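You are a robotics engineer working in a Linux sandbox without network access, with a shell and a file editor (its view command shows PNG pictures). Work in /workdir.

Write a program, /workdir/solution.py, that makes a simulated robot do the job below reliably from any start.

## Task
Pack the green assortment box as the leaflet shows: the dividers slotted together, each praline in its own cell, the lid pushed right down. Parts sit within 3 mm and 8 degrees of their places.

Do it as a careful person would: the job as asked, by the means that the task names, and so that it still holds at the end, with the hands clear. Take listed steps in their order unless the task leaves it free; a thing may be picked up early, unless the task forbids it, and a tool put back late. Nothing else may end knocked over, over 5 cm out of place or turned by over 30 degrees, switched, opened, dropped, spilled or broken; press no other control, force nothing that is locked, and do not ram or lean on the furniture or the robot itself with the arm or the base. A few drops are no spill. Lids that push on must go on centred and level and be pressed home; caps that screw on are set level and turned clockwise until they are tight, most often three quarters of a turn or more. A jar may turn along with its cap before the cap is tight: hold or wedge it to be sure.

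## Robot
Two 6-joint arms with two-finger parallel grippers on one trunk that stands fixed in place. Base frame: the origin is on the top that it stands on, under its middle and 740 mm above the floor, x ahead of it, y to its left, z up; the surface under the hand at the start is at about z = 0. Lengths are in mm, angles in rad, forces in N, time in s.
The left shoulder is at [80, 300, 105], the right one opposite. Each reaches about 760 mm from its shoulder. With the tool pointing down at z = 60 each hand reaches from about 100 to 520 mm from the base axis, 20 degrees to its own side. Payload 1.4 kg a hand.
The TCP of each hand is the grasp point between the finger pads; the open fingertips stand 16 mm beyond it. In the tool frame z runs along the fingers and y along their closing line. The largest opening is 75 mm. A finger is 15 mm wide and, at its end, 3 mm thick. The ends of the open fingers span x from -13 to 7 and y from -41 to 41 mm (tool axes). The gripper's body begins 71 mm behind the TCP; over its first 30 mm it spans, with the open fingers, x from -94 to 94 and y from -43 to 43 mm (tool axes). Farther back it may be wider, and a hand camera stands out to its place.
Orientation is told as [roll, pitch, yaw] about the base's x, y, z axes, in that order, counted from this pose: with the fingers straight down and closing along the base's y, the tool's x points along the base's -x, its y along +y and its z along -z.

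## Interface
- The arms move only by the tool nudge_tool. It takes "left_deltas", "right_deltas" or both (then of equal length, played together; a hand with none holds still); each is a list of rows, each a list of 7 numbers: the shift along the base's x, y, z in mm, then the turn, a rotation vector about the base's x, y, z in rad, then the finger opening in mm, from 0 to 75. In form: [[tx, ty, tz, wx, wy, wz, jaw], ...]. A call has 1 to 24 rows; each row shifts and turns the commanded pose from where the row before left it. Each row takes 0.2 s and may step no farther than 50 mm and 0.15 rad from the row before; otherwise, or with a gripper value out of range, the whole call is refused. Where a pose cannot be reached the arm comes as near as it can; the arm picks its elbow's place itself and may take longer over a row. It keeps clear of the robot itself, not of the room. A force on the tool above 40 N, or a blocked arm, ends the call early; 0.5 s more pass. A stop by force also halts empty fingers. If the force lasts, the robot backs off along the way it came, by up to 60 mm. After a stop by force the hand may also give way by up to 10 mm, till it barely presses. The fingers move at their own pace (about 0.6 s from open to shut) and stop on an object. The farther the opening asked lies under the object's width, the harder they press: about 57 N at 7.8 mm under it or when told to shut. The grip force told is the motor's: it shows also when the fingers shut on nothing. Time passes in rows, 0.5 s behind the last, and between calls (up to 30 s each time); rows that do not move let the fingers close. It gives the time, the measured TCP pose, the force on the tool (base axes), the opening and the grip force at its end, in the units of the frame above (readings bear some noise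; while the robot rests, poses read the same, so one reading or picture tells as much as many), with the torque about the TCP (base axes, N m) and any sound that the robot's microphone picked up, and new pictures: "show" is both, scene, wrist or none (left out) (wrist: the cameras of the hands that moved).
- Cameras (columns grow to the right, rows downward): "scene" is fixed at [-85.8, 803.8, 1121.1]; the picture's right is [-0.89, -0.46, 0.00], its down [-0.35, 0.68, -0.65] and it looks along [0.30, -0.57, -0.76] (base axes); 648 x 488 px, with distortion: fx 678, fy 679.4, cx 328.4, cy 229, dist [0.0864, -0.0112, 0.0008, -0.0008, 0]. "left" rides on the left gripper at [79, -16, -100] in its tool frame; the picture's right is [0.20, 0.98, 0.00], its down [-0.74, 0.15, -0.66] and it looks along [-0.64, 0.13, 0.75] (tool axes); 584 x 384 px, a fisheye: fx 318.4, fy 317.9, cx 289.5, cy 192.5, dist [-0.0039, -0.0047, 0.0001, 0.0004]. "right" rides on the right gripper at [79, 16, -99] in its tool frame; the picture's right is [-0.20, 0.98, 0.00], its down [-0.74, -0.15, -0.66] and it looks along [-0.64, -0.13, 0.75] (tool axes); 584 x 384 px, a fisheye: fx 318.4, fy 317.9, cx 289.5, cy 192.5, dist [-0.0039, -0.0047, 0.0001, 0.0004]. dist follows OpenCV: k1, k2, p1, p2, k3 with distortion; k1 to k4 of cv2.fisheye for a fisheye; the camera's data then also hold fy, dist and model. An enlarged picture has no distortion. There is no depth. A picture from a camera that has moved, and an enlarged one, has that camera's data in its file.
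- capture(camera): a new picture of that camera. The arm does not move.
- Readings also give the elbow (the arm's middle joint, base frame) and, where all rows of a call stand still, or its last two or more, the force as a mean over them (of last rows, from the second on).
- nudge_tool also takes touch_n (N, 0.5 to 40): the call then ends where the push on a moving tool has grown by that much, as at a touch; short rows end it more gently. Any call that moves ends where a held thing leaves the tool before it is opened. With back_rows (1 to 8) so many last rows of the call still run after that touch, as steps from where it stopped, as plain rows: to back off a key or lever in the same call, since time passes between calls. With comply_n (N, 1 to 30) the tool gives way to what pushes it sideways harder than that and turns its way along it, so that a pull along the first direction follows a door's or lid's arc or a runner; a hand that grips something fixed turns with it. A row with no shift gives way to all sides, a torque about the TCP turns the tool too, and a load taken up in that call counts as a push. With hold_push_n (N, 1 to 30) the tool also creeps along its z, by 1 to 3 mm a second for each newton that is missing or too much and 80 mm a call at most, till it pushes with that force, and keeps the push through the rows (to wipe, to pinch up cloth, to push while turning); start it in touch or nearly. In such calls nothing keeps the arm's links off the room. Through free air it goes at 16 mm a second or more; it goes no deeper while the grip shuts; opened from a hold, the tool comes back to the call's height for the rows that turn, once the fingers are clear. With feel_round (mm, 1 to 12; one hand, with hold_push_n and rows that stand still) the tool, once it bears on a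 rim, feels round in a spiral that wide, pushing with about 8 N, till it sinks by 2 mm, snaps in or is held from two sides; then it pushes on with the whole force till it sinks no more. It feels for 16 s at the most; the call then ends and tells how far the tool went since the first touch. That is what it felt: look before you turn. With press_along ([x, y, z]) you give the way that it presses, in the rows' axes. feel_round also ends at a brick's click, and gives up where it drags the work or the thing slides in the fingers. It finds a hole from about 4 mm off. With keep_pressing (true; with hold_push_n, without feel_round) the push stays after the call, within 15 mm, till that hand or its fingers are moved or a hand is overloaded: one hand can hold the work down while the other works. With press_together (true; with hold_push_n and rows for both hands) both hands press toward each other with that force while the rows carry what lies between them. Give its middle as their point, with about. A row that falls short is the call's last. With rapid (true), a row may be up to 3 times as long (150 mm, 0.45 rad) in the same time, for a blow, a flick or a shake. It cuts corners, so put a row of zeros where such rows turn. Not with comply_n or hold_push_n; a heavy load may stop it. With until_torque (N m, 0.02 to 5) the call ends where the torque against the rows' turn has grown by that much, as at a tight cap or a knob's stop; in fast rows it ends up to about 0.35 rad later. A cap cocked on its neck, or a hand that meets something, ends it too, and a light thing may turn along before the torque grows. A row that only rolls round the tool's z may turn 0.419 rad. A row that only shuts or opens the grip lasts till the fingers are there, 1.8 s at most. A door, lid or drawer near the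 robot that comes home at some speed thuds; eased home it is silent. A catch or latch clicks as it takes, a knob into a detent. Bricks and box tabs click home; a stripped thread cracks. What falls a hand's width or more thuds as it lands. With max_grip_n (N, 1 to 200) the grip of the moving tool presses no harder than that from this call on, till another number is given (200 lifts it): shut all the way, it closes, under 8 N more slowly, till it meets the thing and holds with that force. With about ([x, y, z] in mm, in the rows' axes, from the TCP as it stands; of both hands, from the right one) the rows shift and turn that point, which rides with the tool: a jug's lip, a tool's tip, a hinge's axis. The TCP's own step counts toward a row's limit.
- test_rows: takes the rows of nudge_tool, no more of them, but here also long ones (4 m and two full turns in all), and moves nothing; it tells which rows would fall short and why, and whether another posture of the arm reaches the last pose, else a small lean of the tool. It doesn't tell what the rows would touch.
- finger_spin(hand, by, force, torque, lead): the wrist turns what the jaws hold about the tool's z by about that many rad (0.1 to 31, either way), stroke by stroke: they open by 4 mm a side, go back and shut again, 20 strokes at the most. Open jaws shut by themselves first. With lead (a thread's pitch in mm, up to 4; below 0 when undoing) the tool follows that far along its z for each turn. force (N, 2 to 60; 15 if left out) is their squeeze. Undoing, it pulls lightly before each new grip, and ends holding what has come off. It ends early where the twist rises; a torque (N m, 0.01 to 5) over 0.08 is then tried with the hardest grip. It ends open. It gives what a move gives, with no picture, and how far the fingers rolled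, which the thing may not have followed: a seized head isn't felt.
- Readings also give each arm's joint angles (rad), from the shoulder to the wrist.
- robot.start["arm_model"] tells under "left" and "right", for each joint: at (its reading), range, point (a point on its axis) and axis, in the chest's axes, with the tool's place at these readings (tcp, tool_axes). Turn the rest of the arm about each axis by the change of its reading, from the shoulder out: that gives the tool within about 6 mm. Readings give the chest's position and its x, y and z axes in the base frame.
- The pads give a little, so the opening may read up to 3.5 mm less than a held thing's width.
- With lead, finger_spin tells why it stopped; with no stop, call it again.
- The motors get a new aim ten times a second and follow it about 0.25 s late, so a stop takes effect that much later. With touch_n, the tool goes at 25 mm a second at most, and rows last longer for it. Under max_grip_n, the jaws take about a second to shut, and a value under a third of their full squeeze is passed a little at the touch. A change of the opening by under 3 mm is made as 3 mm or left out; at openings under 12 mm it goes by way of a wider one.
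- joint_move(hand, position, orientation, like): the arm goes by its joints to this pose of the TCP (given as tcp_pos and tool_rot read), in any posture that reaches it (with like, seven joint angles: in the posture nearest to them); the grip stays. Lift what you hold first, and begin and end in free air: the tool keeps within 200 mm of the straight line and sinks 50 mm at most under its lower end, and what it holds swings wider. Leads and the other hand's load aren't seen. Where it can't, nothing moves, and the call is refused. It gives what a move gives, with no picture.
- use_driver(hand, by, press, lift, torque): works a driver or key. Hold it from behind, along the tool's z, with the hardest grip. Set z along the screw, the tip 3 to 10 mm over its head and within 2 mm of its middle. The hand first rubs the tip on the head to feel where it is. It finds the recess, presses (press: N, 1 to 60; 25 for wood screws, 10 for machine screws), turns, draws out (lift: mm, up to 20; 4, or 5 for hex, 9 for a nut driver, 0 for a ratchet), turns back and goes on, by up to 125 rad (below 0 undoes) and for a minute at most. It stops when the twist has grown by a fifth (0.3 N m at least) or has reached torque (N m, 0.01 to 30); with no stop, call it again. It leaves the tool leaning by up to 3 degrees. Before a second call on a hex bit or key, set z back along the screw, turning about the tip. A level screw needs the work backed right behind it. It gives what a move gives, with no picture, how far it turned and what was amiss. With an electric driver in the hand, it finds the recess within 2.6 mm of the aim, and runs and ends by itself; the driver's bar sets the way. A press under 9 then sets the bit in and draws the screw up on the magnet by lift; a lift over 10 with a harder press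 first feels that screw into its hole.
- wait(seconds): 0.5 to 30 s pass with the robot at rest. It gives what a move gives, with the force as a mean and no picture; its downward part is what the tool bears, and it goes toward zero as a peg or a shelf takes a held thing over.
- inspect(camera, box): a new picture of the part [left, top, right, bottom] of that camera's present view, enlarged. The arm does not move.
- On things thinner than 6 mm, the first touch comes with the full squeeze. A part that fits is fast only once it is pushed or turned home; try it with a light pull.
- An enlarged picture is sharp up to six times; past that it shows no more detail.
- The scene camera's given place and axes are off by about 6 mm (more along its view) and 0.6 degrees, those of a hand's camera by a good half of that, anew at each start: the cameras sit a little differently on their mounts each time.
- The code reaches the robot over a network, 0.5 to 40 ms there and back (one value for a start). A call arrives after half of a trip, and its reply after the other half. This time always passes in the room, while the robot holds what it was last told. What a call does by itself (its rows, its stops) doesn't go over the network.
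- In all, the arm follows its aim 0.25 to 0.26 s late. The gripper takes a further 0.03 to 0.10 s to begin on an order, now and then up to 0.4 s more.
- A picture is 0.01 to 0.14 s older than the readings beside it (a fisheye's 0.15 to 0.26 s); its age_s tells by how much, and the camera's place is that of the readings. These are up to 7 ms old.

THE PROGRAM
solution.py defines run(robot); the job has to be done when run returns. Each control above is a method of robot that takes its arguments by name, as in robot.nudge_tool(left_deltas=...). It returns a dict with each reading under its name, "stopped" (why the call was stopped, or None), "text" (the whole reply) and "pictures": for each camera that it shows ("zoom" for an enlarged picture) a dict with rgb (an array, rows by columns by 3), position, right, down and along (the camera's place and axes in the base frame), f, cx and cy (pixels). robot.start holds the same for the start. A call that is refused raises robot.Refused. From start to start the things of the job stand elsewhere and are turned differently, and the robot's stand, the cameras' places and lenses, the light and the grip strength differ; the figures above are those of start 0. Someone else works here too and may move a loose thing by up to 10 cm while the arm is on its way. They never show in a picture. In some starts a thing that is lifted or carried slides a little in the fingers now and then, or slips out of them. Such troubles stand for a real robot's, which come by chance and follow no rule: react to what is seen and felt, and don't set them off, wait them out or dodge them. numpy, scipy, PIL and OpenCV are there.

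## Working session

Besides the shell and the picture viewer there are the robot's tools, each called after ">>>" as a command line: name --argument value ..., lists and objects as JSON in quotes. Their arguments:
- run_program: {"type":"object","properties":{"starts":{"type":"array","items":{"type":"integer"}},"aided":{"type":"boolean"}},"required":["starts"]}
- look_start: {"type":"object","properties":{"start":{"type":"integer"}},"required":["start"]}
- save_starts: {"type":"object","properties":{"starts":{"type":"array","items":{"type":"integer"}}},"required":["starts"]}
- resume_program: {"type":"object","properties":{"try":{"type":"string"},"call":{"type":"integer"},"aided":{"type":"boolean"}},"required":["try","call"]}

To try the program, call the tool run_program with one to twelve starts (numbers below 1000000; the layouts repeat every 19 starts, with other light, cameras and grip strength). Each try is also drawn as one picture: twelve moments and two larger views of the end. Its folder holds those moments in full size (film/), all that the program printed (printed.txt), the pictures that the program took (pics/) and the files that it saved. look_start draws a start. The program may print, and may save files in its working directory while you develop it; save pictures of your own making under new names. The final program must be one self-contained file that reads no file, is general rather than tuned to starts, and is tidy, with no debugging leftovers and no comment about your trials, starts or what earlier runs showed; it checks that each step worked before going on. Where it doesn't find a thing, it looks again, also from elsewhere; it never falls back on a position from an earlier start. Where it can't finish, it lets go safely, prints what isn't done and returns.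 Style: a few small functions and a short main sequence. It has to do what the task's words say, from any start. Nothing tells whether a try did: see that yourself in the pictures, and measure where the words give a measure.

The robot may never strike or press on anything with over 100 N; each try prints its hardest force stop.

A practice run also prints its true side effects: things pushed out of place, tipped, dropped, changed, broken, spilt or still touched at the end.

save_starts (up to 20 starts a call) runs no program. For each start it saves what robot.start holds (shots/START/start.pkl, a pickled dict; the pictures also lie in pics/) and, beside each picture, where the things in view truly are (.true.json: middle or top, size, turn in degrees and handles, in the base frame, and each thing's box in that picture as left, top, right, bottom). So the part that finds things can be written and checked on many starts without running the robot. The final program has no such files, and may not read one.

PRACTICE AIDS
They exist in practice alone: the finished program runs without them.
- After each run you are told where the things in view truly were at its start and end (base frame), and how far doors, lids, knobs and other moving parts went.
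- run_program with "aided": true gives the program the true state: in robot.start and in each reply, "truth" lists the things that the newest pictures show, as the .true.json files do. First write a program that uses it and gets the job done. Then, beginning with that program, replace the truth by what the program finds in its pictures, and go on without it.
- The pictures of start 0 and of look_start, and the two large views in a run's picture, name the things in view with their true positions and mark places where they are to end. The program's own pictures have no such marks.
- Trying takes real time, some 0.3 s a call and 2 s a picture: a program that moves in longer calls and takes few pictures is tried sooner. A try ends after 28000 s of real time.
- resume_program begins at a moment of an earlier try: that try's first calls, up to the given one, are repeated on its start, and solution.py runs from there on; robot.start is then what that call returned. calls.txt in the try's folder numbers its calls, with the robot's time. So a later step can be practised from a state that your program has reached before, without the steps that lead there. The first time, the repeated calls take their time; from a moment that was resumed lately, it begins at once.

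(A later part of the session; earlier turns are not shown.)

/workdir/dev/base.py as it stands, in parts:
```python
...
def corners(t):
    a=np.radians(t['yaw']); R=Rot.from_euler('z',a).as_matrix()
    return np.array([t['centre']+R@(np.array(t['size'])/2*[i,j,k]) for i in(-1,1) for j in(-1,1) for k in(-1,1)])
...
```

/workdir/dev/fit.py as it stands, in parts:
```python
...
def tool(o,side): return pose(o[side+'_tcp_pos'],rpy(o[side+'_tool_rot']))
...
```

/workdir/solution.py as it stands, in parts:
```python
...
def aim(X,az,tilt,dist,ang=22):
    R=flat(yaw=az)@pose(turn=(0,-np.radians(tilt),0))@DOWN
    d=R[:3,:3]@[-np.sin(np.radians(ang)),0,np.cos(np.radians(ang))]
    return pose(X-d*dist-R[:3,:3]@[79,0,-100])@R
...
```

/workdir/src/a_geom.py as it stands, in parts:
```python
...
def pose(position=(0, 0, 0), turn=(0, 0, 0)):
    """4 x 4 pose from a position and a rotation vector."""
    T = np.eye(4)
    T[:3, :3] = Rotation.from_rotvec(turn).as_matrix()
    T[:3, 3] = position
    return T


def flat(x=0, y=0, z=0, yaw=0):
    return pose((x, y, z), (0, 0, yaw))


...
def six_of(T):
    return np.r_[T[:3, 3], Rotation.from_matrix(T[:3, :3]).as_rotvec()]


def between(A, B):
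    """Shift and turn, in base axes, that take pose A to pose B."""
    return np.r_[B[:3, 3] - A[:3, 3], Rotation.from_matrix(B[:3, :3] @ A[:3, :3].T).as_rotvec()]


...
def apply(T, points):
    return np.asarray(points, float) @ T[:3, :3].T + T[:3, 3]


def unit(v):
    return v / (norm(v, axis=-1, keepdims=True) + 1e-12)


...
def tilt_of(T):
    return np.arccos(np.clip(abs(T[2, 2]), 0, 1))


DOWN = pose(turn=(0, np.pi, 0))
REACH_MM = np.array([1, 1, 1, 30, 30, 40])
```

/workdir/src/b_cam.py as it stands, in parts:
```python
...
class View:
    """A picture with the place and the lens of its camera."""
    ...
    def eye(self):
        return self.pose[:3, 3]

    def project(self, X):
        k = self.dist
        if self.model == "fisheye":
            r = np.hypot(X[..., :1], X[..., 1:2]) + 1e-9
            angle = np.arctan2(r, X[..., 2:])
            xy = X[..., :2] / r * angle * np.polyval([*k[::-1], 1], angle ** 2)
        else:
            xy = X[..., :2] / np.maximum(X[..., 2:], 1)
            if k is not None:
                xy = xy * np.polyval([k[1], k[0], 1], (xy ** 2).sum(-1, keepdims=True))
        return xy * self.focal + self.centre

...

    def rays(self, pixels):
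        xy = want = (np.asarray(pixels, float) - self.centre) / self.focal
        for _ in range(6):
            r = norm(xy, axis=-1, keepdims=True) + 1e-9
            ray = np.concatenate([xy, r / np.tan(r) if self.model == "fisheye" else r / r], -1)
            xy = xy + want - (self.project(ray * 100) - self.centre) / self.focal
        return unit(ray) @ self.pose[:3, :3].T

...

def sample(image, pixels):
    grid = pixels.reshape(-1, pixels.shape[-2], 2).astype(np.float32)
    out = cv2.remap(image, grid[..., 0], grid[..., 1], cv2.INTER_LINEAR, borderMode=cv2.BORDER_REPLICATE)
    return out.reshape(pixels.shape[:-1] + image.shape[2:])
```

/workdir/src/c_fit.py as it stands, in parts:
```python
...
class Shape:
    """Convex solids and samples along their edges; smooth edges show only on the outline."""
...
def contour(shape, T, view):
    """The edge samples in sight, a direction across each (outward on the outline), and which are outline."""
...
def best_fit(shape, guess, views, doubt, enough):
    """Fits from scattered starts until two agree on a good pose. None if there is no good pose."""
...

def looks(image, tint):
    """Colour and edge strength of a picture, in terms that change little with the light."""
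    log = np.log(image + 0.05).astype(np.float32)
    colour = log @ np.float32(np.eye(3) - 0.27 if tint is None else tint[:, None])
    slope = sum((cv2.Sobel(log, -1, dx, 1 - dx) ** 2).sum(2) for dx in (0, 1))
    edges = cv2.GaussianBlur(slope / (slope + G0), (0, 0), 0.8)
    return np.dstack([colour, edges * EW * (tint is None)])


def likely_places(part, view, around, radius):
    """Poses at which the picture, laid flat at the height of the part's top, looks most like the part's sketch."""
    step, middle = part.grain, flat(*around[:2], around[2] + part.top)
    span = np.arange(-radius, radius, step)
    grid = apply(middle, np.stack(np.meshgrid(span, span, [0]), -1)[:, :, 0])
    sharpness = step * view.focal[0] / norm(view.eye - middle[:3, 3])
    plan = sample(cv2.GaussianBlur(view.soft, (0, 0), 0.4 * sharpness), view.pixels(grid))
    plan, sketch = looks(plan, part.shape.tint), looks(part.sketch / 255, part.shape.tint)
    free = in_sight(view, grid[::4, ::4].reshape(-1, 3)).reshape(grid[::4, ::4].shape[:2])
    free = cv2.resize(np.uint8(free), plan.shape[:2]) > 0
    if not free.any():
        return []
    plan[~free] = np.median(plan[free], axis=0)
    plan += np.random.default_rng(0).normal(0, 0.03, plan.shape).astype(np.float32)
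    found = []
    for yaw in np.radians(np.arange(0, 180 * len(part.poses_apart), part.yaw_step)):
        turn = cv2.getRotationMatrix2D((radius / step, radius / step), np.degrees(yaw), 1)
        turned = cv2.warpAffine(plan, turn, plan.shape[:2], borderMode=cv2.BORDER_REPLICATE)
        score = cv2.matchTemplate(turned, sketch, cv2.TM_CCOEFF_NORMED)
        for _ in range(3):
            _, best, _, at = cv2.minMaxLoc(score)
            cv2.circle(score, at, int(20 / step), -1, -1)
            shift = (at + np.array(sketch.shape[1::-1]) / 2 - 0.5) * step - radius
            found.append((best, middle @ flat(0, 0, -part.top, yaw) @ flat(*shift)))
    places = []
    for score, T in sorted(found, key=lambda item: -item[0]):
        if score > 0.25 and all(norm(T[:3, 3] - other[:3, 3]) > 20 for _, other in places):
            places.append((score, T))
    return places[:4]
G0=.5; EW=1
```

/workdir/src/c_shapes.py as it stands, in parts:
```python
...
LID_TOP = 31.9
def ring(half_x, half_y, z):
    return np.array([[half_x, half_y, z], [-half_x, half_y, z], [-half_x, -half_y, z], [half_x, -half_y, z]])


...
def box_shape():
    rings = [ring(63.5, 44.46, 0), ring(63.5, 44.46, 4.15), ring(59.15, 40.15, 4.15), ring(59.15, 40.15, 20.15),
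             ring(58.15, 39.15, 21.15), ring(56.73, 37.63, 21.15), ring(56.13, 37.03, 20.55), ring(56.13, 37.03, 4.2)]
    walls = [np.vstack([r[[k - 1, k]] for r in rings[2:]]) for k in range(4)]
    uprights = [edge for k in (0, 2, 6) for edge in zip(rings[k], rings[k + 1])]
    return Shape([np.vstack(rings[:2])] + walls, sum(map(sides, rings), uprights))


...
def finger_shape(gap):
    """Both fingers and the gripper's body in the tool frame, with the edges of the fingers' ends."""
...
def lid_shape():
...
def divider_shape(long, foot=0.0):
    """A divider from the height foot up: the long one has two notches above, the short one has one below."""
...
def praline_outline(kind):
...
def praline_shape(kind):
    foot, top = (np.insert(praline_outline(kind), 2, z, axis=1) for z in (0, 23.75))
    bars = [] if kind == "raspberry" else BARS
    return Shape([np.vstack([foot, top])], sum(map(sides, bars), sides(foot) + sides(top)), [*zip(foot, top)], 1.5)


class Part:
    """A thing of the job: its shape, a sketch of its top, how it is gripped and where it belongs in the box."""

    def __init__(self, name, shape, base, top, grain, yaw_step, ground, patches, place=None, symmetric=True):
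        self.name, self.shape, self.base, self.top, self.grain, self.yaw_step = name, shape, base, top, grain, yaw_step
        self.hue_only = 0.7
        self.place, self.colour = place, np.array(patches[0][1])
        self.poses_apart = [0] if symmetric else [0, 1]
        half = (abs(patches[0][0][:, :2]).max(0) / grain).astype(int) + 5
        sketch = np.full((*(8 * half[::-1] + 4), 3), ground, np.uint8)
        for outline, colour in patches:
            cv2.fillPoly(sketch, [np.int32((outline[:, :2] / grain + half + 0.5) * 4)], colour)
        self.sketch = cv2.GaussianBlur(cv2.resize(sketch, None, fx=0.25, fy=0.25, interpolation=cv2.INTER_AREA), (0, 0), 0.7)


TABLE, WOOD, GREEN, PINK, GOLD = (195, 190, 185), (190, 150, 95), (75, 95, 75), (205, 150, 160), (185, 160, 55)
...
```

```bash
cd /workdir; python3 - <<'E'
s=open('src/c_fit.py').read()
s=s.replace("G0=.5; EW=1\n","").replace("slope + G0","slope + 2").replace("def looks(image, tint):","def looks(image, part):\n    tint = part.shape.tint").replace("edges * EW * (tint is None)","edges * part.edge_weight")
s=s.replace("looks(plan, part.shape.tint), looks(part.sketch / 255, part.shape.tint)","looks(plan, part), looks(part.sketch / 255, part)")
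s=s.replace('''def looks(image, part):
    tint = part.shape.tint
    """Colour and edge strength of a picture, in terms that change little with the light."""
''','''def looks(image, part):
    """Colour and edge strength of a picture, in terms that change little with the light."""
    tint = part.shape.tint
''')
s=s.replace("0, 180 * len(part.poses_apart), part.yaw_step","0, 180 if part.symmetric else 360, part.yaw_step")
s=s.replace("    return places[:4]","    return [T for _, T in places[:4]]")
open('src/c_fit.py','w').write(s)
s=open('src/b_cam.py').read()
s=s.replace('''    def project(self''','''    def relative_to(self, T):
        view = copy.copy(self)
        view.pose, view.screens = inv(T) @ self.pose, [(shape, inv(T) @ at, margin) for shape, at, margin in self.screens]
        return view

    def project(self''')
a=s.index('    def rays'); b=s.index('\ndef sample'); s=s[:a].rstrip()+'\n\n'+s[b:]
open('src/b_cam.py','w').write(s)
s=open('src/a_geom.py').read(); open('src/a_geom.py','w').write('import copy\nfrom dataclasses import dataclass, field\n\n'+s)
s=open('src/c_shapes.py').read()
a=s.index('class Part'); 
s=s[:a]+'''TABLE, WOOD, TRAY = (195, 190, 185), (190, 150, 95), (180, 175, 165)
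GREEN, PINK, GOLD, BROWN, CREAM = (75, 95, 75), (205, 150, 160), (185, 160, 55), (55, 38, 30), (205, 205, 190)
PRALINES = {"dark": (BROWN, GOLD), "white": (CREAM, BROWN), "raspberry": ((165, 45, 50), None),
            "pistachio": ((130, 160, 75), CREAM), "orange": ((190, 120, 30), BROWN), "violet": ((115, 80, 155), CREAM)}
BARS = [np.array([(x + side + 2.05 * end, 7.1 * end, 24.3) for side, end in ((-.73, -1), (.73, -1), (.73, 1), (-.73, 1))])
        for x in (-4.5, 0, 4.5)]
FLOOR, RIM, PITCH = 4.2, 21.15, 38.2


@dataclass(eq=False)
class Part:
    """A thing of the job. Its frame is at the middle of its underside."""
    name: str
    shape: Shape
    base: float             # height at which it stands before it is packed
    top: float              # height of the face that the sketch shows
    patches: list           # the sketch: outlines with their colours,
    ground: tuple           # on this colour,
    grain: float            # at so many mm a pixel
    yaw_step: float         # degrees between the turns at which the sketch is tried
    edge_weight: float
    enough: float           # share of its edges that a picture has to show
    symmetric: bool = True
    place: np.ndarray = None    # its pose in the box
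    tips: float = 0         # height of the fingertips when they grip it
    width: float = 0        # between the fingers
    squeeze: float = 0      # N
    seen: dict = field(default_factory=dict)    # last pose by each arm's own readings

    def __post_init__(self):
        half = (abs(self.patches[0][0][:, :2]).max(0) / self.grain).astype(int) + 5
        sketch = np.full((*(8 * half[::-1] + 4), 3), self.ground, np.uint8)
        for outline, colour in self.patches:
            cv2.fillPoly(sketch, [np.int32((outline[:, :2] / self.grain + half + 0.5) * 4)], colour)
        self.sketch = cv2.GaussianBlur(cv2.resize(sketch, None, fx=0.25, fy=0.25, interpolation=cv2.INTER_AREA), (0, 0), 0.7)


def make_box():
    return Part("box", box_shape(), 0, 14, [(ring(63, 45, 0), GREEN)], TABLE, 2.5, 8, 0.2, 0.45,
                tips=11, width=3, squeeze=12)


def make_lid():
    patches = [(ring(63, 44, 0), GREEN), (ring(63, 6, 0), PINK), (ring(6, 44, 0), PINK), (ring(29, 9, 0), PINK)]
    return Part("lid", lid_shape(), 10, LID_TOP, patches, (160, 140, 115), 2, 6, 1.0, 0.55,
                place=flat(z=FLOOR), tips=LID_TOP + 2.5, width=16, squeeze=25)


def make_divider(long, place):
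    return Part("long divider" if long else "short divider", divider_shape(long), 5, 13,
                [(ring(55.5 if long else 36.5, 2.5, 0), GOLD)], WOOD, 1.5, 4, 0, 0.45,
                place=place, tips=8.5, width=2.2, squeeze=20)


def make_praline(kind, place):
    body, bars = PRALINES[kind]
    outline = praline_outline(kind)
    return Part(kind + " praline", praline_shape(kind), 4, 24, [(outline, body)] + [(bar, bars) for bar in BARS if bars],
                TRAY, 0.9, 10, 1.2, 0.6, bars is not None, place, tips=15.5, width=np.ptp(outline[:, 1]), squeeze=4)
'''
open('src/c_shapes.py','w').write(s)
E
cat > src/d_arm.py <<'E'


# ---------------------------------------------------------------- arms

PLAY = np.array([9, 26, 18, 24, 21, 18]) * 1e-3     # how far a joint's command must lead before it moves
YIELD = np.array([.33, .55, .5, .45, .35, .42])     # the share of a short further lead that it then follows
WEIGHT = np.array([1, 1, .6, 30, 30, 50])           # mm of miss for each mm and rad
CRUISE = 112
TIP = 16


class Trouble(Exception):
    pass


class Arm:
    """One arm with its camera. All poses are in the frame of this arm's own readings."""

    def __init__(self, robot, side):
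        self.robot, self.side = robot, side
        model = robot.start["arm_model"][side]
        chest = np.array(robot.start["chest position"])
        joints = [j for j, axis in enumerate(model["axis"]) if norm(axis) > 0.5]
        self.home = np.array(model["at"])[joints]
        self.limits = np.array(model["range"])[joints].T + [[0.005], [-0.005]]
        self.pivots = np.array(model["point"])[joints] + chest
        self.axes = unit(np.array(model["axis"])[joints])
        self.home_pose = pose(model["tcp"] + chest, Rotation.from_matrix(np.array(model["tool_axes"]).T).as_rotvec())
        self.breakaway = 1.3 * np.array([PLAY, PLAY])
        self.jaw, self.load, self.held = 75.0, None, None
        self.read(robot.start)
        self.lens = View(robot.start["pictures"][side])
        self.mount = inv(self.tool) @ self.lens.pose

    def forward(self, q):
        T, pivots, axes = np.eye(4), [], []
        for pivot, axis, angle in zip(self.pivots, self.axes, q - self.home):
            pivots.append(apply(T, pivot))
            axes.append(T[:3, :3] @ axis)
            T = T @ pose(pivot, axis * angle) @ pose(-pivot)
        T = T @ self.home_pose
        return T, np.vstack([np.cross(axes, T[:3, 3] - pivots).T, np.transpose(axes)])

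    def bearing(self, point):
        return np.arctan2(*(point[:2] - self.pivots[0, :2])[::-1])

    def joints_for(self, T, spare=1.5 * PLAY):
        """Joint angles for a pose. Where a joint's range ends, the tool leans and keeps its position."""
        low, high = self.limits + [spare, -spare]
        q = np.r_[-self.bearing(T[:3, 3]), self.home[1:]]
        for _ in range(30):
            here, jacobian = self.forward(q)
            miss, jacobian = between(here, T) * REACH_MM, jacobian * REACH_MM[:, None]
            wanted = q + np.linalg.lstsq(jacobian, miss, rcond=None)[0]
            blocked = (q <= low) & (wanted < low) | (q >= high) & (wanted > high)
            step = np.linalg.lstsq(jacobian * ~blocked, miss, rcond=None)[0]
            q = np.clip(q + step / max(1, abs(step).max() / 0.5), low, high)
            if abs(step).max() < 1e-4:
                break
        return q

    def read(self, reply):
        self.reply = reply
        turn = Rotation.from_euler("xyz", reply[self.side + "_tool_rot"]).as_rotvec()
        self.tool = pose(reply[self.side + "_tcp_pos"], turn) @ DOWN
        self.q = self.joints_for(self.tool, -5 * PLAY)
        self.gap = reply[self.side + "_finger_gap"]

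    def reset_aim(self):
        """Commands the present pose outright, so that later rows count from a known aim."""
        self.aim = self.tool
        self.read(self.robot.joint_move(hand=self.side, position=self.reply[self.side + "_tcp_pos"],
                                        orientation=self.reply[self.side + "_tool_rot"],
                                        like=self.reply[self.side + "_joint angles"]))

    def play(self, path, **options):
        rows = []
        for q in path:
            T = self.forward(np.clip(q, *self.limits))[0]
            step = between(self.aim, T)
            count = int(max(norm(step[:3]) / 49, norm(step[3:]) / 0.148)) + 1
            rows += [[*map(float, step / count), float(self.jaw)]] * count
            self.aim = T
        for first in range(0, len(rows), 24):
            self.read(self.robot.nudge_tool(**{self.side + "_deltas": rows[first:first + 24]}, **options))
            if self.reply["stopped"]:
                note("stopped", self)
                self.reset_aim()
                return False
        return True

    def travel(self, *goals, pace=28):
        """Through the poses, each joint's command leading by its play."""
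        path, q = [], self.q
        for goal in goals:
            start, q = q, self.joints_for(goal)
            count = int(max(norm(self.forward(q)[1][:3] @ (q - start)) / pace, abs(q - start).max() / 0.12)) + 1
            lead = 0.9 * PLAY * np.clip((q - start) / 0.004, -1, 1)
            path += list(np.linspace(start, q, count + 1)[1:] + lead)
        return self.play(path + [path[-1], q])

    def settle(self, goal, within=0.6):
        """Taps the joints toward a near pose, learning how hard a tap each one needs."""
        if norm(between(self.tool, goal) * WEIGHT) > 7:
            self.travel(goal, pace=10)
        target = self.joints_for(goal)
        for _ in range(10):
            start, jacobian = self.q, self.forward(self.q)[1] * WEIGHT[:, None]
            if norm(jacobian @ (target - start)) < within:
                break
            wish = (target - start) * (abs(target - start) * norm(jacobian, axis=0) > within / 3)
            which = (wish > 0).astype(int), np.arange(6)
            tap = np.sign(wish) * (self.breakaway[which] + np.minimum(0.8 * abs(wish) / YIELD, 2 * PLAY))
            if not self.play([start + tap, start + np.clip(wish, -PLAY, PLAY) / 2]):
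                break
            short = (0.8 * wish - (self.q - start)) * np.sign(wish) / YIELD
            self.breakaway[which] = np.clip(self.breakaway[which] + np.clip(0.4 * short, -0.15 * PLAY, 0.15 * PLAY),
                                            0.9 * PLAY, [2.6, 1.9, 1.9, 1.9, 1.9, 1.9] * PLAY)

    def fly(self, goal):
        """Up clear of everything, across, and down to the goal."""
        if norm(between(self.tool, goal)[:2]) < 25 and abs(between(self.tool, goal)[5]) < 0.3:
            return self.travel(goal)
        return self.travel(*(flat(z=CRUISE - T[2, 3]) @ T for T in (self.tool, goal) if T[2, 3] < CRUISE - 8), goal)

    def fingers(self, opening, squeeze=20):
        self.jaw = opening
        self.play([self.q] * 5, max_grip_n=squeeze)

    def handiest(self, *poses):
        return min(poses, key=lambda T: abs(self.joints_for(T)[5]))

    def look(self, points=None):
        """The whole view of the hand's camera, or an enlargement of the part that shows these points."""
        self.lens.pose = self.tool @ self.mount
        if points is None:
            picture = self.robot.capture(camera=self.side)["pictures"][self.side]
        else:
            pixels = self.lens.pixels(points)
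            corner = np.clip(pixels.min(0) - 25, 0, self.lens.size - 60)
            box = np.r_[corner, np.clip(pixels.max(0) + 25, corner + 60, self.lens.size)]
            picture = self.robot.inspect(camera=self.side, box=[int(v) for v in box])["pictures"]["zoom"]
        view = View(picture)
        view.pose, view.screens = self.lens.pose, [(finger_shape(self.gap), self.tool, 0.8)]
        note("look", self, view)
        return view

    def calibrate(self):
        """Finds where the camera truly sits, from where it sees the fingers."""
        self.reset_aim()
        fingers = finger_shape(self.gap)
        view = self.look(apply(self.tool, fingers.points))
        view.screens = []
        seen = best_fit(fingers, self.tool, [view], np.array([3, 3, 3, .005, .005, .005]), 0.5)
        if seen is None:
            raise Trouble(f"the {self.side} camera does not show the fingers")
        self.mount = inv(seen) @ self.tool @ self.mount
E
cat > src/e_job.py <<'E'


# ---------------------------------------------------------------- finding things

LOOSE = np.array([7, 7, 7, .06, .06, .08])
CLOSE = np.array([3, 3, 3, .025, .025, .03])
HALF_TURN = flat(yaw=np.pi)


def above(T, height):
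    return flat(z=height) @ T


def look_at(arm, part, guess, doubt=LOOSE, screens=(), hunt=False):
    """The part's pose from an enlarged picture of the place where it should be, or None."""
    view = arm.look(apply(guess, part.shape.corners * (1 + 0.5 * hunt)))
    view.screens += [(shape, guess @ T, margin) for shape, T, margin in screens]
    if hunt:
        guess = (likely_places(part, view, guess[:3, 3], np.ptp(part.shape.corners[:, 0]) / 2 + 40) or [guess])[0]
    if "divider" in part.name:
        view.screens.append((RACK, guess, 0))
    T = best_fit(part.shape, guess, [view], doubt, part.enough)
    if T is not None:
        part.seen[arm.side] = T
    return T


RACK = Shape([np.vstack([ring(90, 40, -5), ring(90, 40, 3.5)])])


def find(arm, part, hint, avoid=None):
    """Looks down on the arm's side of the table, nearest the hint first, till it has the part's pose."""
    spots = [np.array([x, y]) + arm.pivots[0, :2] * [0, 1] for x in (190, 280, 370) for y in (-300, -150, 0, 150, 300)]
    spots = [spot for spot in spots if 120 < norm(spot - arm.pivots[0, :2]) < 440 and abs(spot[1]) < 500]
    for spot in [hint[:2]] + sorted(spots, key=lambda spot: norm(spot - hint[:2])):
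        arm.fly(flat(*spot, 145, arm.bearing(spot)) @ DOWN)
        for guess in likely_places(part, arm.look(), [*spot, part.base], 200)[:3]:
            if avoid is not None and norm(guess[:2, 3] - avoid[:2, 3]) < 60:
                continue
            if norm(guess[:2, 3] - arm.tool[:2, 3]) > 45:
                arm.fly(flat(*guess[:2, 3], 125, arm.bearing(guess[:3, 3])) @ DOWN)
            T = look_at(arm, part, guess, hunt=True)
            if T is not None and tilt_of(T) < 0.3 and abs(T[2, 3] - part.base) < 28:
                return T
    raise Trouble(f"the {part.name} is nowhere to be seen")


# ---------------------------------------------------------------- picking up

def grip_on(arm, part, T, offset=np.eye(4)):
    """The tool's pose in the part's frame, whichever way round suits the wrist."""
    grip = offset @ flat(z=part.tips + TIP)
    return inv(T) @ arm.handiest(T @ grip @ DOWN, T @ grip @ HALF_TURN @ DOWN)


def take(arm, part, T, offset=np.eye(4)):
    """Comes down on the part, looking again on the way, and grips it."""
    grip, depth = grip_on(arm, part, T, offset), part.shape.corners[:, 2].max() - part.tips
    arm.jaw = part.width + 40
    arm.fly(above(T @ grip, depth + 36))
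    T = look_at(arm, part, T)
    if T is None:
        return False
    arm.jaw = part.width + (10 if part.width < 6 else 16)
    arm.settle(above(T @ grip, depth + 26), 1.5)
    arm.settle(above(T @ grip, min(depth, 10) + 5), 1.0)
    T = look_at(arm, part, T, CLOSE)
    if T is None:
        return False
    for height, within in ((min(depth, 10) + 2, 1.0), (4, 1.2), (0, 0.7)):
        arm.settle(above(T @ grip, height), within)
    arm.load, arm.held = part, inv(arm.tool) @ T
    arm.fingers(0, part.squeeze)
    note("gripped", arm, part, grip)
    return abs(arm.gap - part.width + 1) < 3.5


def lift(arm, height):
    arm.travel(above(arm.tool, 8), pace=4)
    arm.travel(above(arm.tool, height - 8), pace=15)


def let_go(arm, wider=9):
    arm.fingers(arm.gap + wider + 2)
    arm.load = None
    lift(arm, 30)


# ---------------------------------------------------------------- putting into the box

def watch_from_aside(arm, box):
    """Stands the hand beside the box so that its camera sees it from the side."""
    centre = box.seen[arm.side][:3, 3]
    facing = flat(*centre[:2], 0, arm.bearing(centre) + 0.3 * np.sign(centre[1] - arm.pivots[0, 1]))
    arm.jaw = 75
    arm.fly(facing @ flat(-185, -55, 95) @ pose(turn=(0, -0.45, 0)) @ flat(yaw=-np.pi / 2) @ DOWN)


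def in_box(arm, box, watchers, packed):
    """Pose of the held part in the box's frame, from the watchers' cameras, or None."""
    part, views = arm.load, []
    guess = inv(box.seen[arm.side]) @ arm.tool @ arm.held
    others = [(other.shape, other.place, 0.5) for other in packed]
    for watcher in watchers:
        B = box.seen[watcher.side]
        view = watcher.look(apply(B, np.vstack([box.shape.corners, apply(guess, part.shape.corners)])))
        if watcher is not arm:
            view.screens.append((finger_shape(arm.gap), B @ guess @ inv(arm.held), 2))
        clear, view.screens = view.screens, view.screens + [(s, B @ T, m) for s, T, m in others + [(part.shape, guess, 1)]]
        B = best_fit(box.shape, B, [view], LOOSE, box.enough)
        if B is None:
            return None
        box.seen[watcher.side], view.screens = B, clear
        views.append(view.relative_to(B))
        views[-1].screens += others + [(box.shape, np.eye(4), 0)]
    guess = inv(box.seen[arm.side]) @ arm.tool @ arm.held
    T = best_fit(part.shape, guess, views, CLOSE if arm in watchers else LOOSE, part.enough)
    if T is not None and arm in watchers:
        arm.held = inv(arm.tool) @ box.seen[arm.side] @ T
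    elif T is not None:
        box.seen[arm.side] = arm.tool @ arm.held @ inv(T)
    note("inbox", arm, T)
    return T


def misfit(part, T, goal):
    """How far any corner of the part is from the goal: sideways and in height."""
    off = apply(T, part.shape.corners) - apply(goal, part.shape.corners)
    return norm(off[:, :2], axis=1).max(), abs(off[:, 2]).max()


def put_in(arm, box, watchers, packed):
    part = arm.load
    places = [part.place, part.place @ HALF_TURN][:1 + part.symmetric]
    place = min(places, key=lambda T: abs(arm.joints_for(box.seen[arm.side] @ T @ inv(arm.held))[5]))

    def tool_for(height):
        return box.seen[arm.side] @ above(place, height) @ inv(arm.held)

    arm.fly(tool_for(40))
    for height, within in ((20, 1.3 if "praline" in part.name else 0.9),):
        for _ in range(7):
            T = in_box(arm, box, watchers, packed)
            if T is None:
                raise Trouble("lost")
            side, up = misfit(part, T, above(place, height))
            note("misfit", side, up)
            if side < within and up < 2:
                break
            if side > 4:
                arm.settle(tool_for(max(T[2, 3] - FLOOR, height + 8)), 1.2)
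            arm.settle(tool_for(height), 0.45)
    for height in (17, 14, 10, 7, 4, 1):
        arm.settle(tool_for(height), 0.8)
        if height in (14, 7):
            in_box(arm, box, watchers, packed)
    if "praline" not in part.name:
        arm.travel(tool_for(-3), pace=3)
    in_box(arm, box, watchers, packed)
    let_go(arm)
    arm.jaw = 75
    arm.travel(above(arm.tool, 25))
    B = box.seen[arm.side]
    view = arm.look(apply(B, box.shape.corners))
    others = [(other.shape, other.place, 0.5) for other in packed]
    clear, view.screens = view.screens, view.screens + [(s, B @ T, m) for s, T, m in others + [(part.shape, place, 1)]]
    B = best_fit(box.shape, B, [view], LOOSE, box.enough)
    if B is not None:
        box.seen[arm.side], view.screens = B, clear
        view = view.relative_to(B)
        view.screens += others + [(box.shape, np.eye(4), 0)]
        T = best_fit(part.shape, place, [view], CLOSE, 0.3)
        note("final", part, T, place)


def park(arm):
    arm.fly(flat(270, arm.pivots[0, 1] * 0.9, 135) @ DOWN)


def centre_box(arm, box, to):
    T = box.seen[arm.side]
    wall = min((flat(0, way * 38.6) for way in (1, -1)), key=lambda w: norm((T @ w)[:2, 3] - arm.pivots[0, :2]))
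    if not take(arm, box, T, wall):
        raise Trouble("box")
    T = arm.tool @ arm.held
    goal = flat(*(to - T[:2, 3])) @ arm.tool
    arm.travel(above(arm.tool, 4), above(goal, 4), pace=12)
    arm.settle(goal, 1.5)
    box.seen[arm.side] = arm.tool @ arm.held
    let_go(arm)
E
cat > dev/rec.py <<'E'
import pickle, time, traceback
np.set_printoptions(precision=2,suppress=True,linewidth=170)
DBG={'n':0,'ims':[],'r':None}
def d6(x): return np.r_[x[:3],np.degrees(x[3:])].round(1)
def note(kind,*a):
    r=DBG['r']; tag=f'[{len(r.log)-1}]'
    if kind=='look': a[1].idx=DBG['n']; a[1].side=a[0].side; DBG['n']+=1
    elif kind=='fit':
        shape,guess,T,views,q,att=a
        print(tag,'fit',len(shape.points),[getattr(v,'idx',-1) for v in views],'q %.2f'%q,'tries',att+1,'d',d6(six_of(inv(guess)@T)),'at',T[:3,3].round())
        for v in views:
            k,_,o=contour(shape,T,v); DBG['ims'].append((getattr(v,'idx',-1),q,v.pixels(apply(T,shape.points[k])).astype(np.float32),o))
        DBG.setdefault('fits',[]).append((len(shape.points),guess,T,q,[(getattr(v,'idx',-1),v.pose,[(len(s.points),t,m) for s,t,m in v.screens]) for v in views]))
    elif kind=='stopped': print(tag,'STOPPED',a[0].reply['stopped'],a[0].reply['text'][-400:])
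    elif kind=='gripped': A=a[0]; print(tag,'gripped',a[1].name,'gap',A.gap,'F',A.reply[A.side+'_grasp_force'],'held err',d6(six_of(a[2]@A.held)))
    elif kind=='inbox':
        A,T=a; print(tag,'in box',None if T is None else d6(six_of(inv(A.load.place@(HALF_TURN if (inv(A.load.place)@T)[0,0]<0 else np.eye(4)))@T)),'held',d6(six_of(A.held@DOWN@(HALF_TURN if (A.held@DOWN)[0,0]<0 else np.eye(4)))),'F',A.reply[A.side+'_contact_force'],'gap',A.gap)
    elif kind=='final': print(tag,'FINAL',a[0].name,None if a[1] is None else d6(six_of(inv(a[2])@a[1])))
    else: print(tag,kind,*[round(x,2) if isinstance(x,float) else x for x in a])
class Rec:
    def __init__(s,robot):
        s.r=robot; s.log=[('start',{},robot.start)]; s.start=robot.start; s.Refused=robot.Refused; DBG['r']=s
    def __getattr__(s,n):
        f=getattr(s.r,n)
        def g(**k):
            o=f(**k); s.log.append((n,k,o))
            for l in o['text'].split('\n'):
                if any(w in l for w in ('sound','heard','thud','click','slid','left the','reach')): print(f'[{len(s.log)-1}] TEXT',l[:200])
            return o
        return g
    def save(s): pickle.dump(s.log,open('log.pkl','wb')); pickle.dump((DBG['ims'],DBG.get('fits')),open('fits.pkl','wb'))
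_run=run
def run(robot):
    r=Rec(robot)
    try: _run(r)
    except Exception: print(traceback.format_exc()[-1500:])
    r.save()
E
cat > src/f_main.py <<'E'


def run(robot):
    left, right = Arm(robot, "left"), Arm(robot, "right")
    left.calibrate()
    right.calibrate()
    box, packed = make_box(), []
    middle = np.array([255.0, 0])
    find(right, box, middle)
    park(right)
    find(left, box, middle)
    if norm(box.seen["left"][:2, 3] - middle) > 45:
        centre_box(left, box, middle)
        park(left)
        find(right, box, middle)
    watch_from_aside(right, box)
    hint = np.array([260, 270])
    for part in (make_divider(True, flat(z=FLOOR)), *(make_divider(False, flat(x, 0, FLOOR, np.pi / 2)) for x in (-19.1, 19.1))):
        T = find(left, part, hint, box.seen["left"])
        hint = T[:3, 3]
        if not take(left, part, T):
            raise Trouble("take")
        lift(left, 40)
        put_in(left, box, [left, right], packed)
        packed.append(part)
    park(left)
    park(right)
E
cat > mk.sh <<'E'
#!/bin/bash
cd /workdir; cat src/a_geom.py src/b_cam.py src/c_fit.py src/c_shapes.py src/d_arm.py src/e_job.py ${1:-src/f_main.py} dev/rec.py > solution.py; python3 -c "import solution"
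E
chmod +x mk.sh; ./mk.sh; python3 - <<'E'
import pickle,numpy as np,solution as S
class F: start=pickle.load(open('shots/0/start.pkl','rb'))
A=S.Arm(F,'right'); box=S.make_box(); box.seen['right']=S.flat(255,0,0)
def fly(T): 
    q=A.joints_for(T); print(T[:3,3],q); A.lens.pose=T@A.mount; print(A.lens.eye,A.lens.pixels([[255,0,20],[255,0,70],[325,0,0],[185,0,0],[255,70,0],[255,-70,0]]))
A.fly=fly; S.watch_from_aside(A,box)
for a,b in (((170,300,112),(420,350,112)),((170,300,112),(255,-30,112)),((420,350,112),(255,-30,112))):
    A=S.Arm(F,'left'); qa,qb=(A.joints_for(S.flat(*p)@S.DOWN) for p in(a,b)); print([A.forward(q)[0][:3,3].round() for q in np.linspace(qa,qb,5)])
E
```

```text
[ 257.46 -192.99   95.  ] [ 0.12 -0.23  2.22  0.97  1.16  0.43]
[ 173.03 -198.48  190.78] [[445.92 -17.68]
 [500.13  -9.08]
 [444.66  50.02]
 [399.66 -97.04]
 [470.74 -40.22]
 [367.97  12.31]]
[array([170., 300., 112.]), array([232., 307., 136.]), array([297., 317., 144.]), array([361., 332., 136.]), array([420., 350., 112.])]
[array([170., 300., 112.]), array([226., 249., 136.]), array([267., 172., 145.]), array([280.,  74., 136.]), array([255., -30., 112.])]
[array([420., 350., 112.]), array([419., 242., 112.]), array([389., 137., 112.]), array([333.,  45., 112.]), array([255., -30., 112.])]
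```

```bash
cd /workdir && cat mk.sh && wc -l src/* dev/* && cat src/a_geom.py src/b_cam.py src/c_fit.py
```

```text
#!/bin/bash
cd /workdir; cat src/a_geom.py src/b_cam.py src/c_fit.py src/c_shapes.py src/d_arm.py src/e_job.py ${1:-src/f_main.py} dev/rec.py > solution.py; python3 -c "import solution"
   61 src/a_geom.py
   47 src/b_cam.py
  156 src/c_fit.py
  151 src/c_shapes.py
  157 src/d_arm.py
  190 src/e_job.py
   27 src/f_main.py
   16 dev/an1.py
   10 dev/an2.py
   13 dev/an3.py
   11 dev/an4.py
   92 dev/base.py
  150 dev/fit.py
   54 dev/lib.py
    9 dev/m.py
   22 dev/mont.py
   22 dev/plot.py
   37 dev/rec.py
   41 dev/t1.py
   25 dev/t10.py
   32 dev/t11.py
   17 dev/t12.py
   16 dev/t13.py
   14 dev/t2.py
   20 dev/t3.py
   20 dev/t4.py
   11 dev/t5.py
   12 dev/t6.py
   20 dev/t7.py
    8 dev/t8.py
   26 dev/t9.py
   19 dev/ws.py
 1506 total
import copy
from dataclasses import dataclass, field

import cv2
import numpy as np
from numpy.linalg import inv, norm
from scipy.spatial import ConvexHull
from scipy.spatial.transform import Rotation


# ---------------------------------------------------------------- poses

def pose(position=(0, 0, 0), turn=(0, 0, 0)):
    """4 x 4 pose from a position and a rotation vector."""
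    T = np.eye(4)
    T[:3, :3] = Rotation.from_rotvec(turn).as_matrix()
    T[:3, 3] = position
    return T


def flat(x=0, y=0, z=0, yaw=0):
    return pose((x, y, z), (0, 0, yaw))


def twist(six):
    return pose(six[:3], six[3:])


def six_of(T):
    return np.r_[T[:3, 3], Rotation.from_matrix(T[:3, :3]).as_rotvec()]


def between(A, B):
    """Shift and turn, in base axes, that take pose A to pose B."""
    return np.r_[B[:3, 3] - A[:3, 3], Rotation.from_matrix(B[:3, :3] @ A[:3, :3].T).as_rotvec()]


def moved(T, six):
    out = pose(turn=six[3:]) @ T
    out[:3, 3] = T[:3, 3] + six[:3]
    return out


def apply(T, points):
    return np.asarray(points, float) @ T[:3, :3].T + T[:3, 3]


def unit(v):
    return v / (norm(v, axis=-1, keepdims=True) + 1e-12)


def yaw_of(T):
    return np.arctan2(T[1, 0], T[0, 0])


def tilt_of(T):
    return np.arccos(np.clip(abs(T[2, 2]), 0, 1))


DOWN = pose(turn=(0, np.pi, 0))
REACH_MM = np.array([1, 1, 1, 30, 30, 40])


# ---------------------------------------------------------------- cameras

class View:
    """A picture with the place and the lens of its camera."""

    def __init__(self, picture):
        self.rgb = picture["rgb"]
        axes = np.array([picture["right"], picture["down"], picture["along"]]).T
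        self.pose = pose(picture["position"], Rotation.from_matrix(axes).as_rotvec())
        self.focal = np.array([picture["f"], picture.get("fy", picture["f"])])
        self.centre = np.array([picture["cx"], picture["cy"]])
        self.model, self.dist = picture.get("model"), picture.get("dist")
        self.size = np.array(self.rgb.shape[1::-1])
        self.soft = cv2.GaussianBlur(self.rgb.astype(np.float32) / 255, (0, 0), 0.7)
        self.screens = []

    @property
    def eye(self):
        return self.pose[:3, 3]

    def relative_to(self, T):
        view = copy.copy(self)
        view.pose, view.screens = inv(T) @ self.pose, [(shape, inv(T) @ at, margin) for shape, at, margin in self.screens]
        return view

    def project(self, X):
        k = self.dist
        if self.model == "fisheye":
            r = np.hypot(X[..., :1], X[..., 1:2]) + 1e-9
            angle = np.arctan2(r, X[..., 2:])
            xy = X[..., :2] / r * angle * np.polyval([*k[::-1], 1], angle ** 2)
        else:
            xy = X[..., :2] / np.maximum(X[..., 2:], 1)
            if k is not None:
                xy = xy * np.polyval([k[1], k[0], 1], (xy ** 2).sum(-1, keepdims=True))
        return xy * self.focal + self.centre

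    def pixels(self, points):
        return self.project((np.asarray(points, float) - self.eye) @ self.pose[:3, :3])


def sample(image, pixels):
    grid = pixels.reshape(-1, pixels.shape[-2], 2).astype(np.float32)
    out = cv2.remap(image, grid[..., 0], grid[..., 1], cv2.INTER_LINEAR, borderMode=cv2.BORDER_REPLICATE)
    return out.reshape(pixels.shape[:-1] + image.shape[2:])


# ---------------------------------------------------------------- fitting shapes to pictures

class Shape:
    """Convex solids and samples along their edges; smooth edges show only on the outline."""

    def __init__(self, solids, edges=(), smooth=(), density=2.0, tint=None, counts=None):
        self.tint = tint
        self.corners = np.vstack(solids)
        self.planes = [np.unique(ConvexHull(solid).equations.round(5), axis=0) for solid in solids]
        lines = np.array([*edges, *smooth], float).reshape(-1, 2, 3)
        lengths = norm(lines[:, 1] - lines[:, 0], axis=1)
        self.counts = counts = np.maximum(1, density * lengths ** 0.5).astype(int) if counts is None else counts
        line = np.repeat(np.arange(len(lines)), counts)
        share = np.concatenate([(np.arange(n) + 0.5) / n for n in counts] + [[]])[:, None]
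        first, last = lines[line].transpose(1, 0, 2)
        self.points, self.tangents = first + share * (last - first), unit(last - first)
        self.spans, self.sharp = np.minimum(lengths / counts, 4)[line], line < len(edges)

    def hides(self, eye, points, margin=-0.03):
        hidden = np.zeros(len(points), bool)
        for planes in self.planes:
            near = planes[:, :3] @ eye + planes[:, 3] - margin
            far = points @ planes[:, :3].T + planes[:, 3] - margin
            share = near / (near - far + 1e-12)
            enter = np.where(near > 0, np.where(far < 0, share, 2), 0).max(1)
            leave = np.where((near <= 0) & (far > 0), share, 1).min(1)
            hidden |= enter < leave
        return hidden


def in_sight(view, points):
    pixels = view.pixels(points)
    free = (pixels > 3).all(1) & (pixels < view.size - 4).all(1)
    for shape, T, margin in view.screens:
        free &= ~shape.hides(apply(inv(T), view.eye), apply(inv(T), points), margin)
    return free


def contour(shape, T, view):
    """The edge samples in sight, a direction across each (outward on the outline), and which are outline."""
    eye = apply(inv(T), view.eye)
    seen = np.flatnonzero(in_sight(view, apply(T, shape.points)) & ~shape.hides(eye, shape.points))
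    points = shape.points[seen]
    across = unit(np.cross(shape.tangents[seen], points - eye))
    ahead, behind = (shape.hides(eye, eye + 3 * (points + d * across - eye)) for d in (0.15, -0.15))
    shows = shape.sharp[seen] | (ahead != behind)
    return seen[shows], np.where(ahead[:, None], -across, across)[shows], (ahead != behind)[shows]


def edge_clues(shape, T, view, reach):
    """For each edge sample: how it moves with the pose, and offsets (mm) and weights of picture edges near it."""
    seen, across, outline = contour(shape, T, view)
    if len(seen) < 3:
        return np.zeros((0, 6)), np.zeros((0, 4)), np.zeros((0, 4))
    points = shape.points[seen]
    pixels = view.pixels(apply(T, points))
    shifts = np.stack([view.pixels(apply(T, points + 0.1 * d)) - pixels for d in np.eye(3)], -1) / 0.1
    runs = np.einsum("nij,nj->ni", shifts, shape.tangents[seen]) * shape.spans[seen, None]
    normals = unit(runs)[:, ::-1] * [1, -1]
    gradient = np.einsum("ni,nij->nj", normals, shifts)
    scale = (gradient * across).sum(1, keepdims=True)
    normals, gradient, scale = normals * np.sign(scale), gradient / scale, abs(scale)
    half = int(2 * reach * scale.max()) + 5
    steps = np.arange(-half, half + 1)
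    profile = np.mean([sample(view.soft, (pixels + share * runs)[:, None] + normals[:, None] * steps[:, None])
                       for share in np.linspace(-0.4, 0.4, 5)], axis=0)
    slope = norm(np.gradient(profile, axis=1), axis=2)
    before, here, after = slope[:, :-2], slope[:, 1:-1], slope[:, 2:]
    offsets = (steps[1:-1] + 0.5 * (before - after) / np.minimum(before - 2 * here + after, -1e-9)) / scale
    weights = (here >= before) * (here > after) * here ** 2 / (here ** 2 + (2 * np.percentile(slope, 30) + 0.008) ** 2)
    if shape.tint is not None:
        tint = np.pad(np.log(profile + 0.03) @ shape.tint, ((0, 0), (2, 2)), "edge")
        inside, outside = tint[:, :-6], tint[:, 6:]
        level = np.minimum(inside, outside) - np.percentile(tint.max(1), 70)
        weights = weights * np.clip(np.where(outline[:, None], inside - outside - 0.1, level + 0.5) / 0.25, 0.1, 1)
    best = np.argsort(-weights * np.exp(-0.5 * (offsets / (1.5 * reach)) ** 2), axis=1)[:, :4]
    offsets, weights = (np.take_along_axis(a, best, 1) for a in (offsets, weights))
    return np.hstack([gradient, np.cross(points, gradient)]), np.clip(offsets, -99, 99), weights


def fit(shape, guess, T, views, doubt):
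    """Pose near the guess at which the shape's edges lie on the pictures' edges, and the share that does."""
    stiff, random = np.diag(np.power(doubt, -2.0)), np.random.default_rng(0)
    for reach in (5, 2, 1, 0.6):
        J, offsets, weights = map(np.vstack, zip(*(edge_clues(shape, T, view, reach) for view in views)))
        if len(J) < 8:
            return T, 0.0
        prior = -six_of(inv(guess) @ T)
        spread = inv(J.T @ J / len(J) / reach ** 2 * 8 + stiff)
        x = random.multivariate_normal(np.zeros(6), spread, 48 if reach > 1.5 else 8)
        x[0] = 0
        for width in np.geomspace(0.35, 0.12, 8) * reach + 0.05:
            like = weights * np.exp(-0.5 * ((offsets - (x @ J.T)[..., None]) / width) ** 2)
            share = like / (like.sum(2, keepdims=True) + 0.3) * 0.2 / width ** 2
            x = np.linalg.solve((J.T * share.sum(2)[:, None]) @ J + stiff,
                                ((share * offsets).sum(2) @ J + stiff @ prior)[..., None])[..., 0]
        score = 0.2 * np.log(like.sum(2) + 0.3).sum(1) - 0.5 * ((x - prior) ** 2 @ np.diag(stiff))
        T = T @ twist(x[score.argmax()])
    near = abs(offsets - (J @ x[score.argmax()])[:, None]) < 0.3
    return T, float((weights * near).max(1).mean())


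def best_fit(shape, guess, views, doubt, enough):
    """Fits from scattered starts until two agree on a good pose. None if there is no good pose."""
    random, found = np.random.default_rng(1), []
    for attempt in range(10):
        start = guess @ twist(random.uniform(-1, 1, 6) * doubt * min(attempt / 3, 1) * [1, 1, 1, .4, .4, .6])
        found.append(fit(shape, guess, start, views, doubt))
        T, quality = max(found, key=lambda result: result[1])
        if quality > enough and sum(norm(six_of(inv(T) @ other) * REACH_MM) < 1 for other, _ in found) > 1:
            break
    note("fit", shape, guess, T, views, quality, attempt)
    return T if quality > enough else None


def looks(image, part):
    """Colour and edge strength of a picture, in terms that change little with the light."""
    tint = part.shape.tint
    log = np.log(image + 0.05).astype(np.float32)
    colour = log @ np.float32(np.eye(3) - 0.27 if tint is None else tint[:, None])
    slope = sum((cv2.Sobel(log, -1, dx, 1 - dx) ** 2).sum(2) for dx in (0, 1))
    edges = cv2.GaussianBlur(slope / (slope + 2), (0, 0), 0.8)
    return np.dstack([colour, edges * part.edge_weight])


def likely_places(part, view, around, radius):
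    """Poses at which the picture, laid flat at the height of the part's top, looks most like the part's sketch."""
    step, middle = part.grain, flat(*around[:2], around[2] + part.top)
    span = np.arange(-radius, radius, step)
    grid = apply(middle, np.stack(np.meshgrid(span, span, [0]), -1)[:, :, 0])
    sharpness = step * view.focal[0] / norm(view.eye - middle[:3, 3])
    plan = sample(cv2.GaussianBlur(view.soft, (0, 0), 0.4 * sharpness), view.pixels(grid))
    plan, sketch = looks(plan, part), looks(part.sketch / 255, part)
    free = in_sight(view, grid[::4, ::4].reshape(-1, 3)).reshape(grid[::4, ::4].shape[:2])
    free = cv2.resize(np.uint8(free), plan.shape[:2]) > 0
    if not free.any():
        return []
    plan[~free] = np.median(plan[free], axis=0)
    plan += np.random.default_rng(0).normal(0, 0.03, plan.shape).astype(np.float32)
    found = []
    for yaw in np.radians(np.arange(0, 180 if part.symmetric else 360, part.yaw_step)):
        turn = cv2.getRotationMatrix2D((radius / step, radius / step), np.degrees(yaw), 1)
        turned = cv2.warpAffine(plan, turn, plan.shape[:2], borderMode=cv2.BORDER_REPLICATE)
        score = cv2.matchTemplate(turned, sketch, cv2.TM_CCOEFF_NORMED)
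        for _ in range(3):
            _, best, _, at = cv2.minMaxLoc(score)
            cv2.circle(score, at, int(20 / step), -1, -1)
            shift = (at + np.array(sketch.shape[1::-1]) / 2 - 0.5) * step - radius
            found.append((best, middle @ flat(0, 0, -part.top, yaw) @ flat(*shift)))
    places = []
    for score, T in sorted(found, key=lambda item: -item[0]):
        if score > 0.25 and all(norm(T[:3, 3] - other[:3, 3]) > 20 for _, other in places):
            places.append((score, T))
    return [T for _, T in places[:4]]
```

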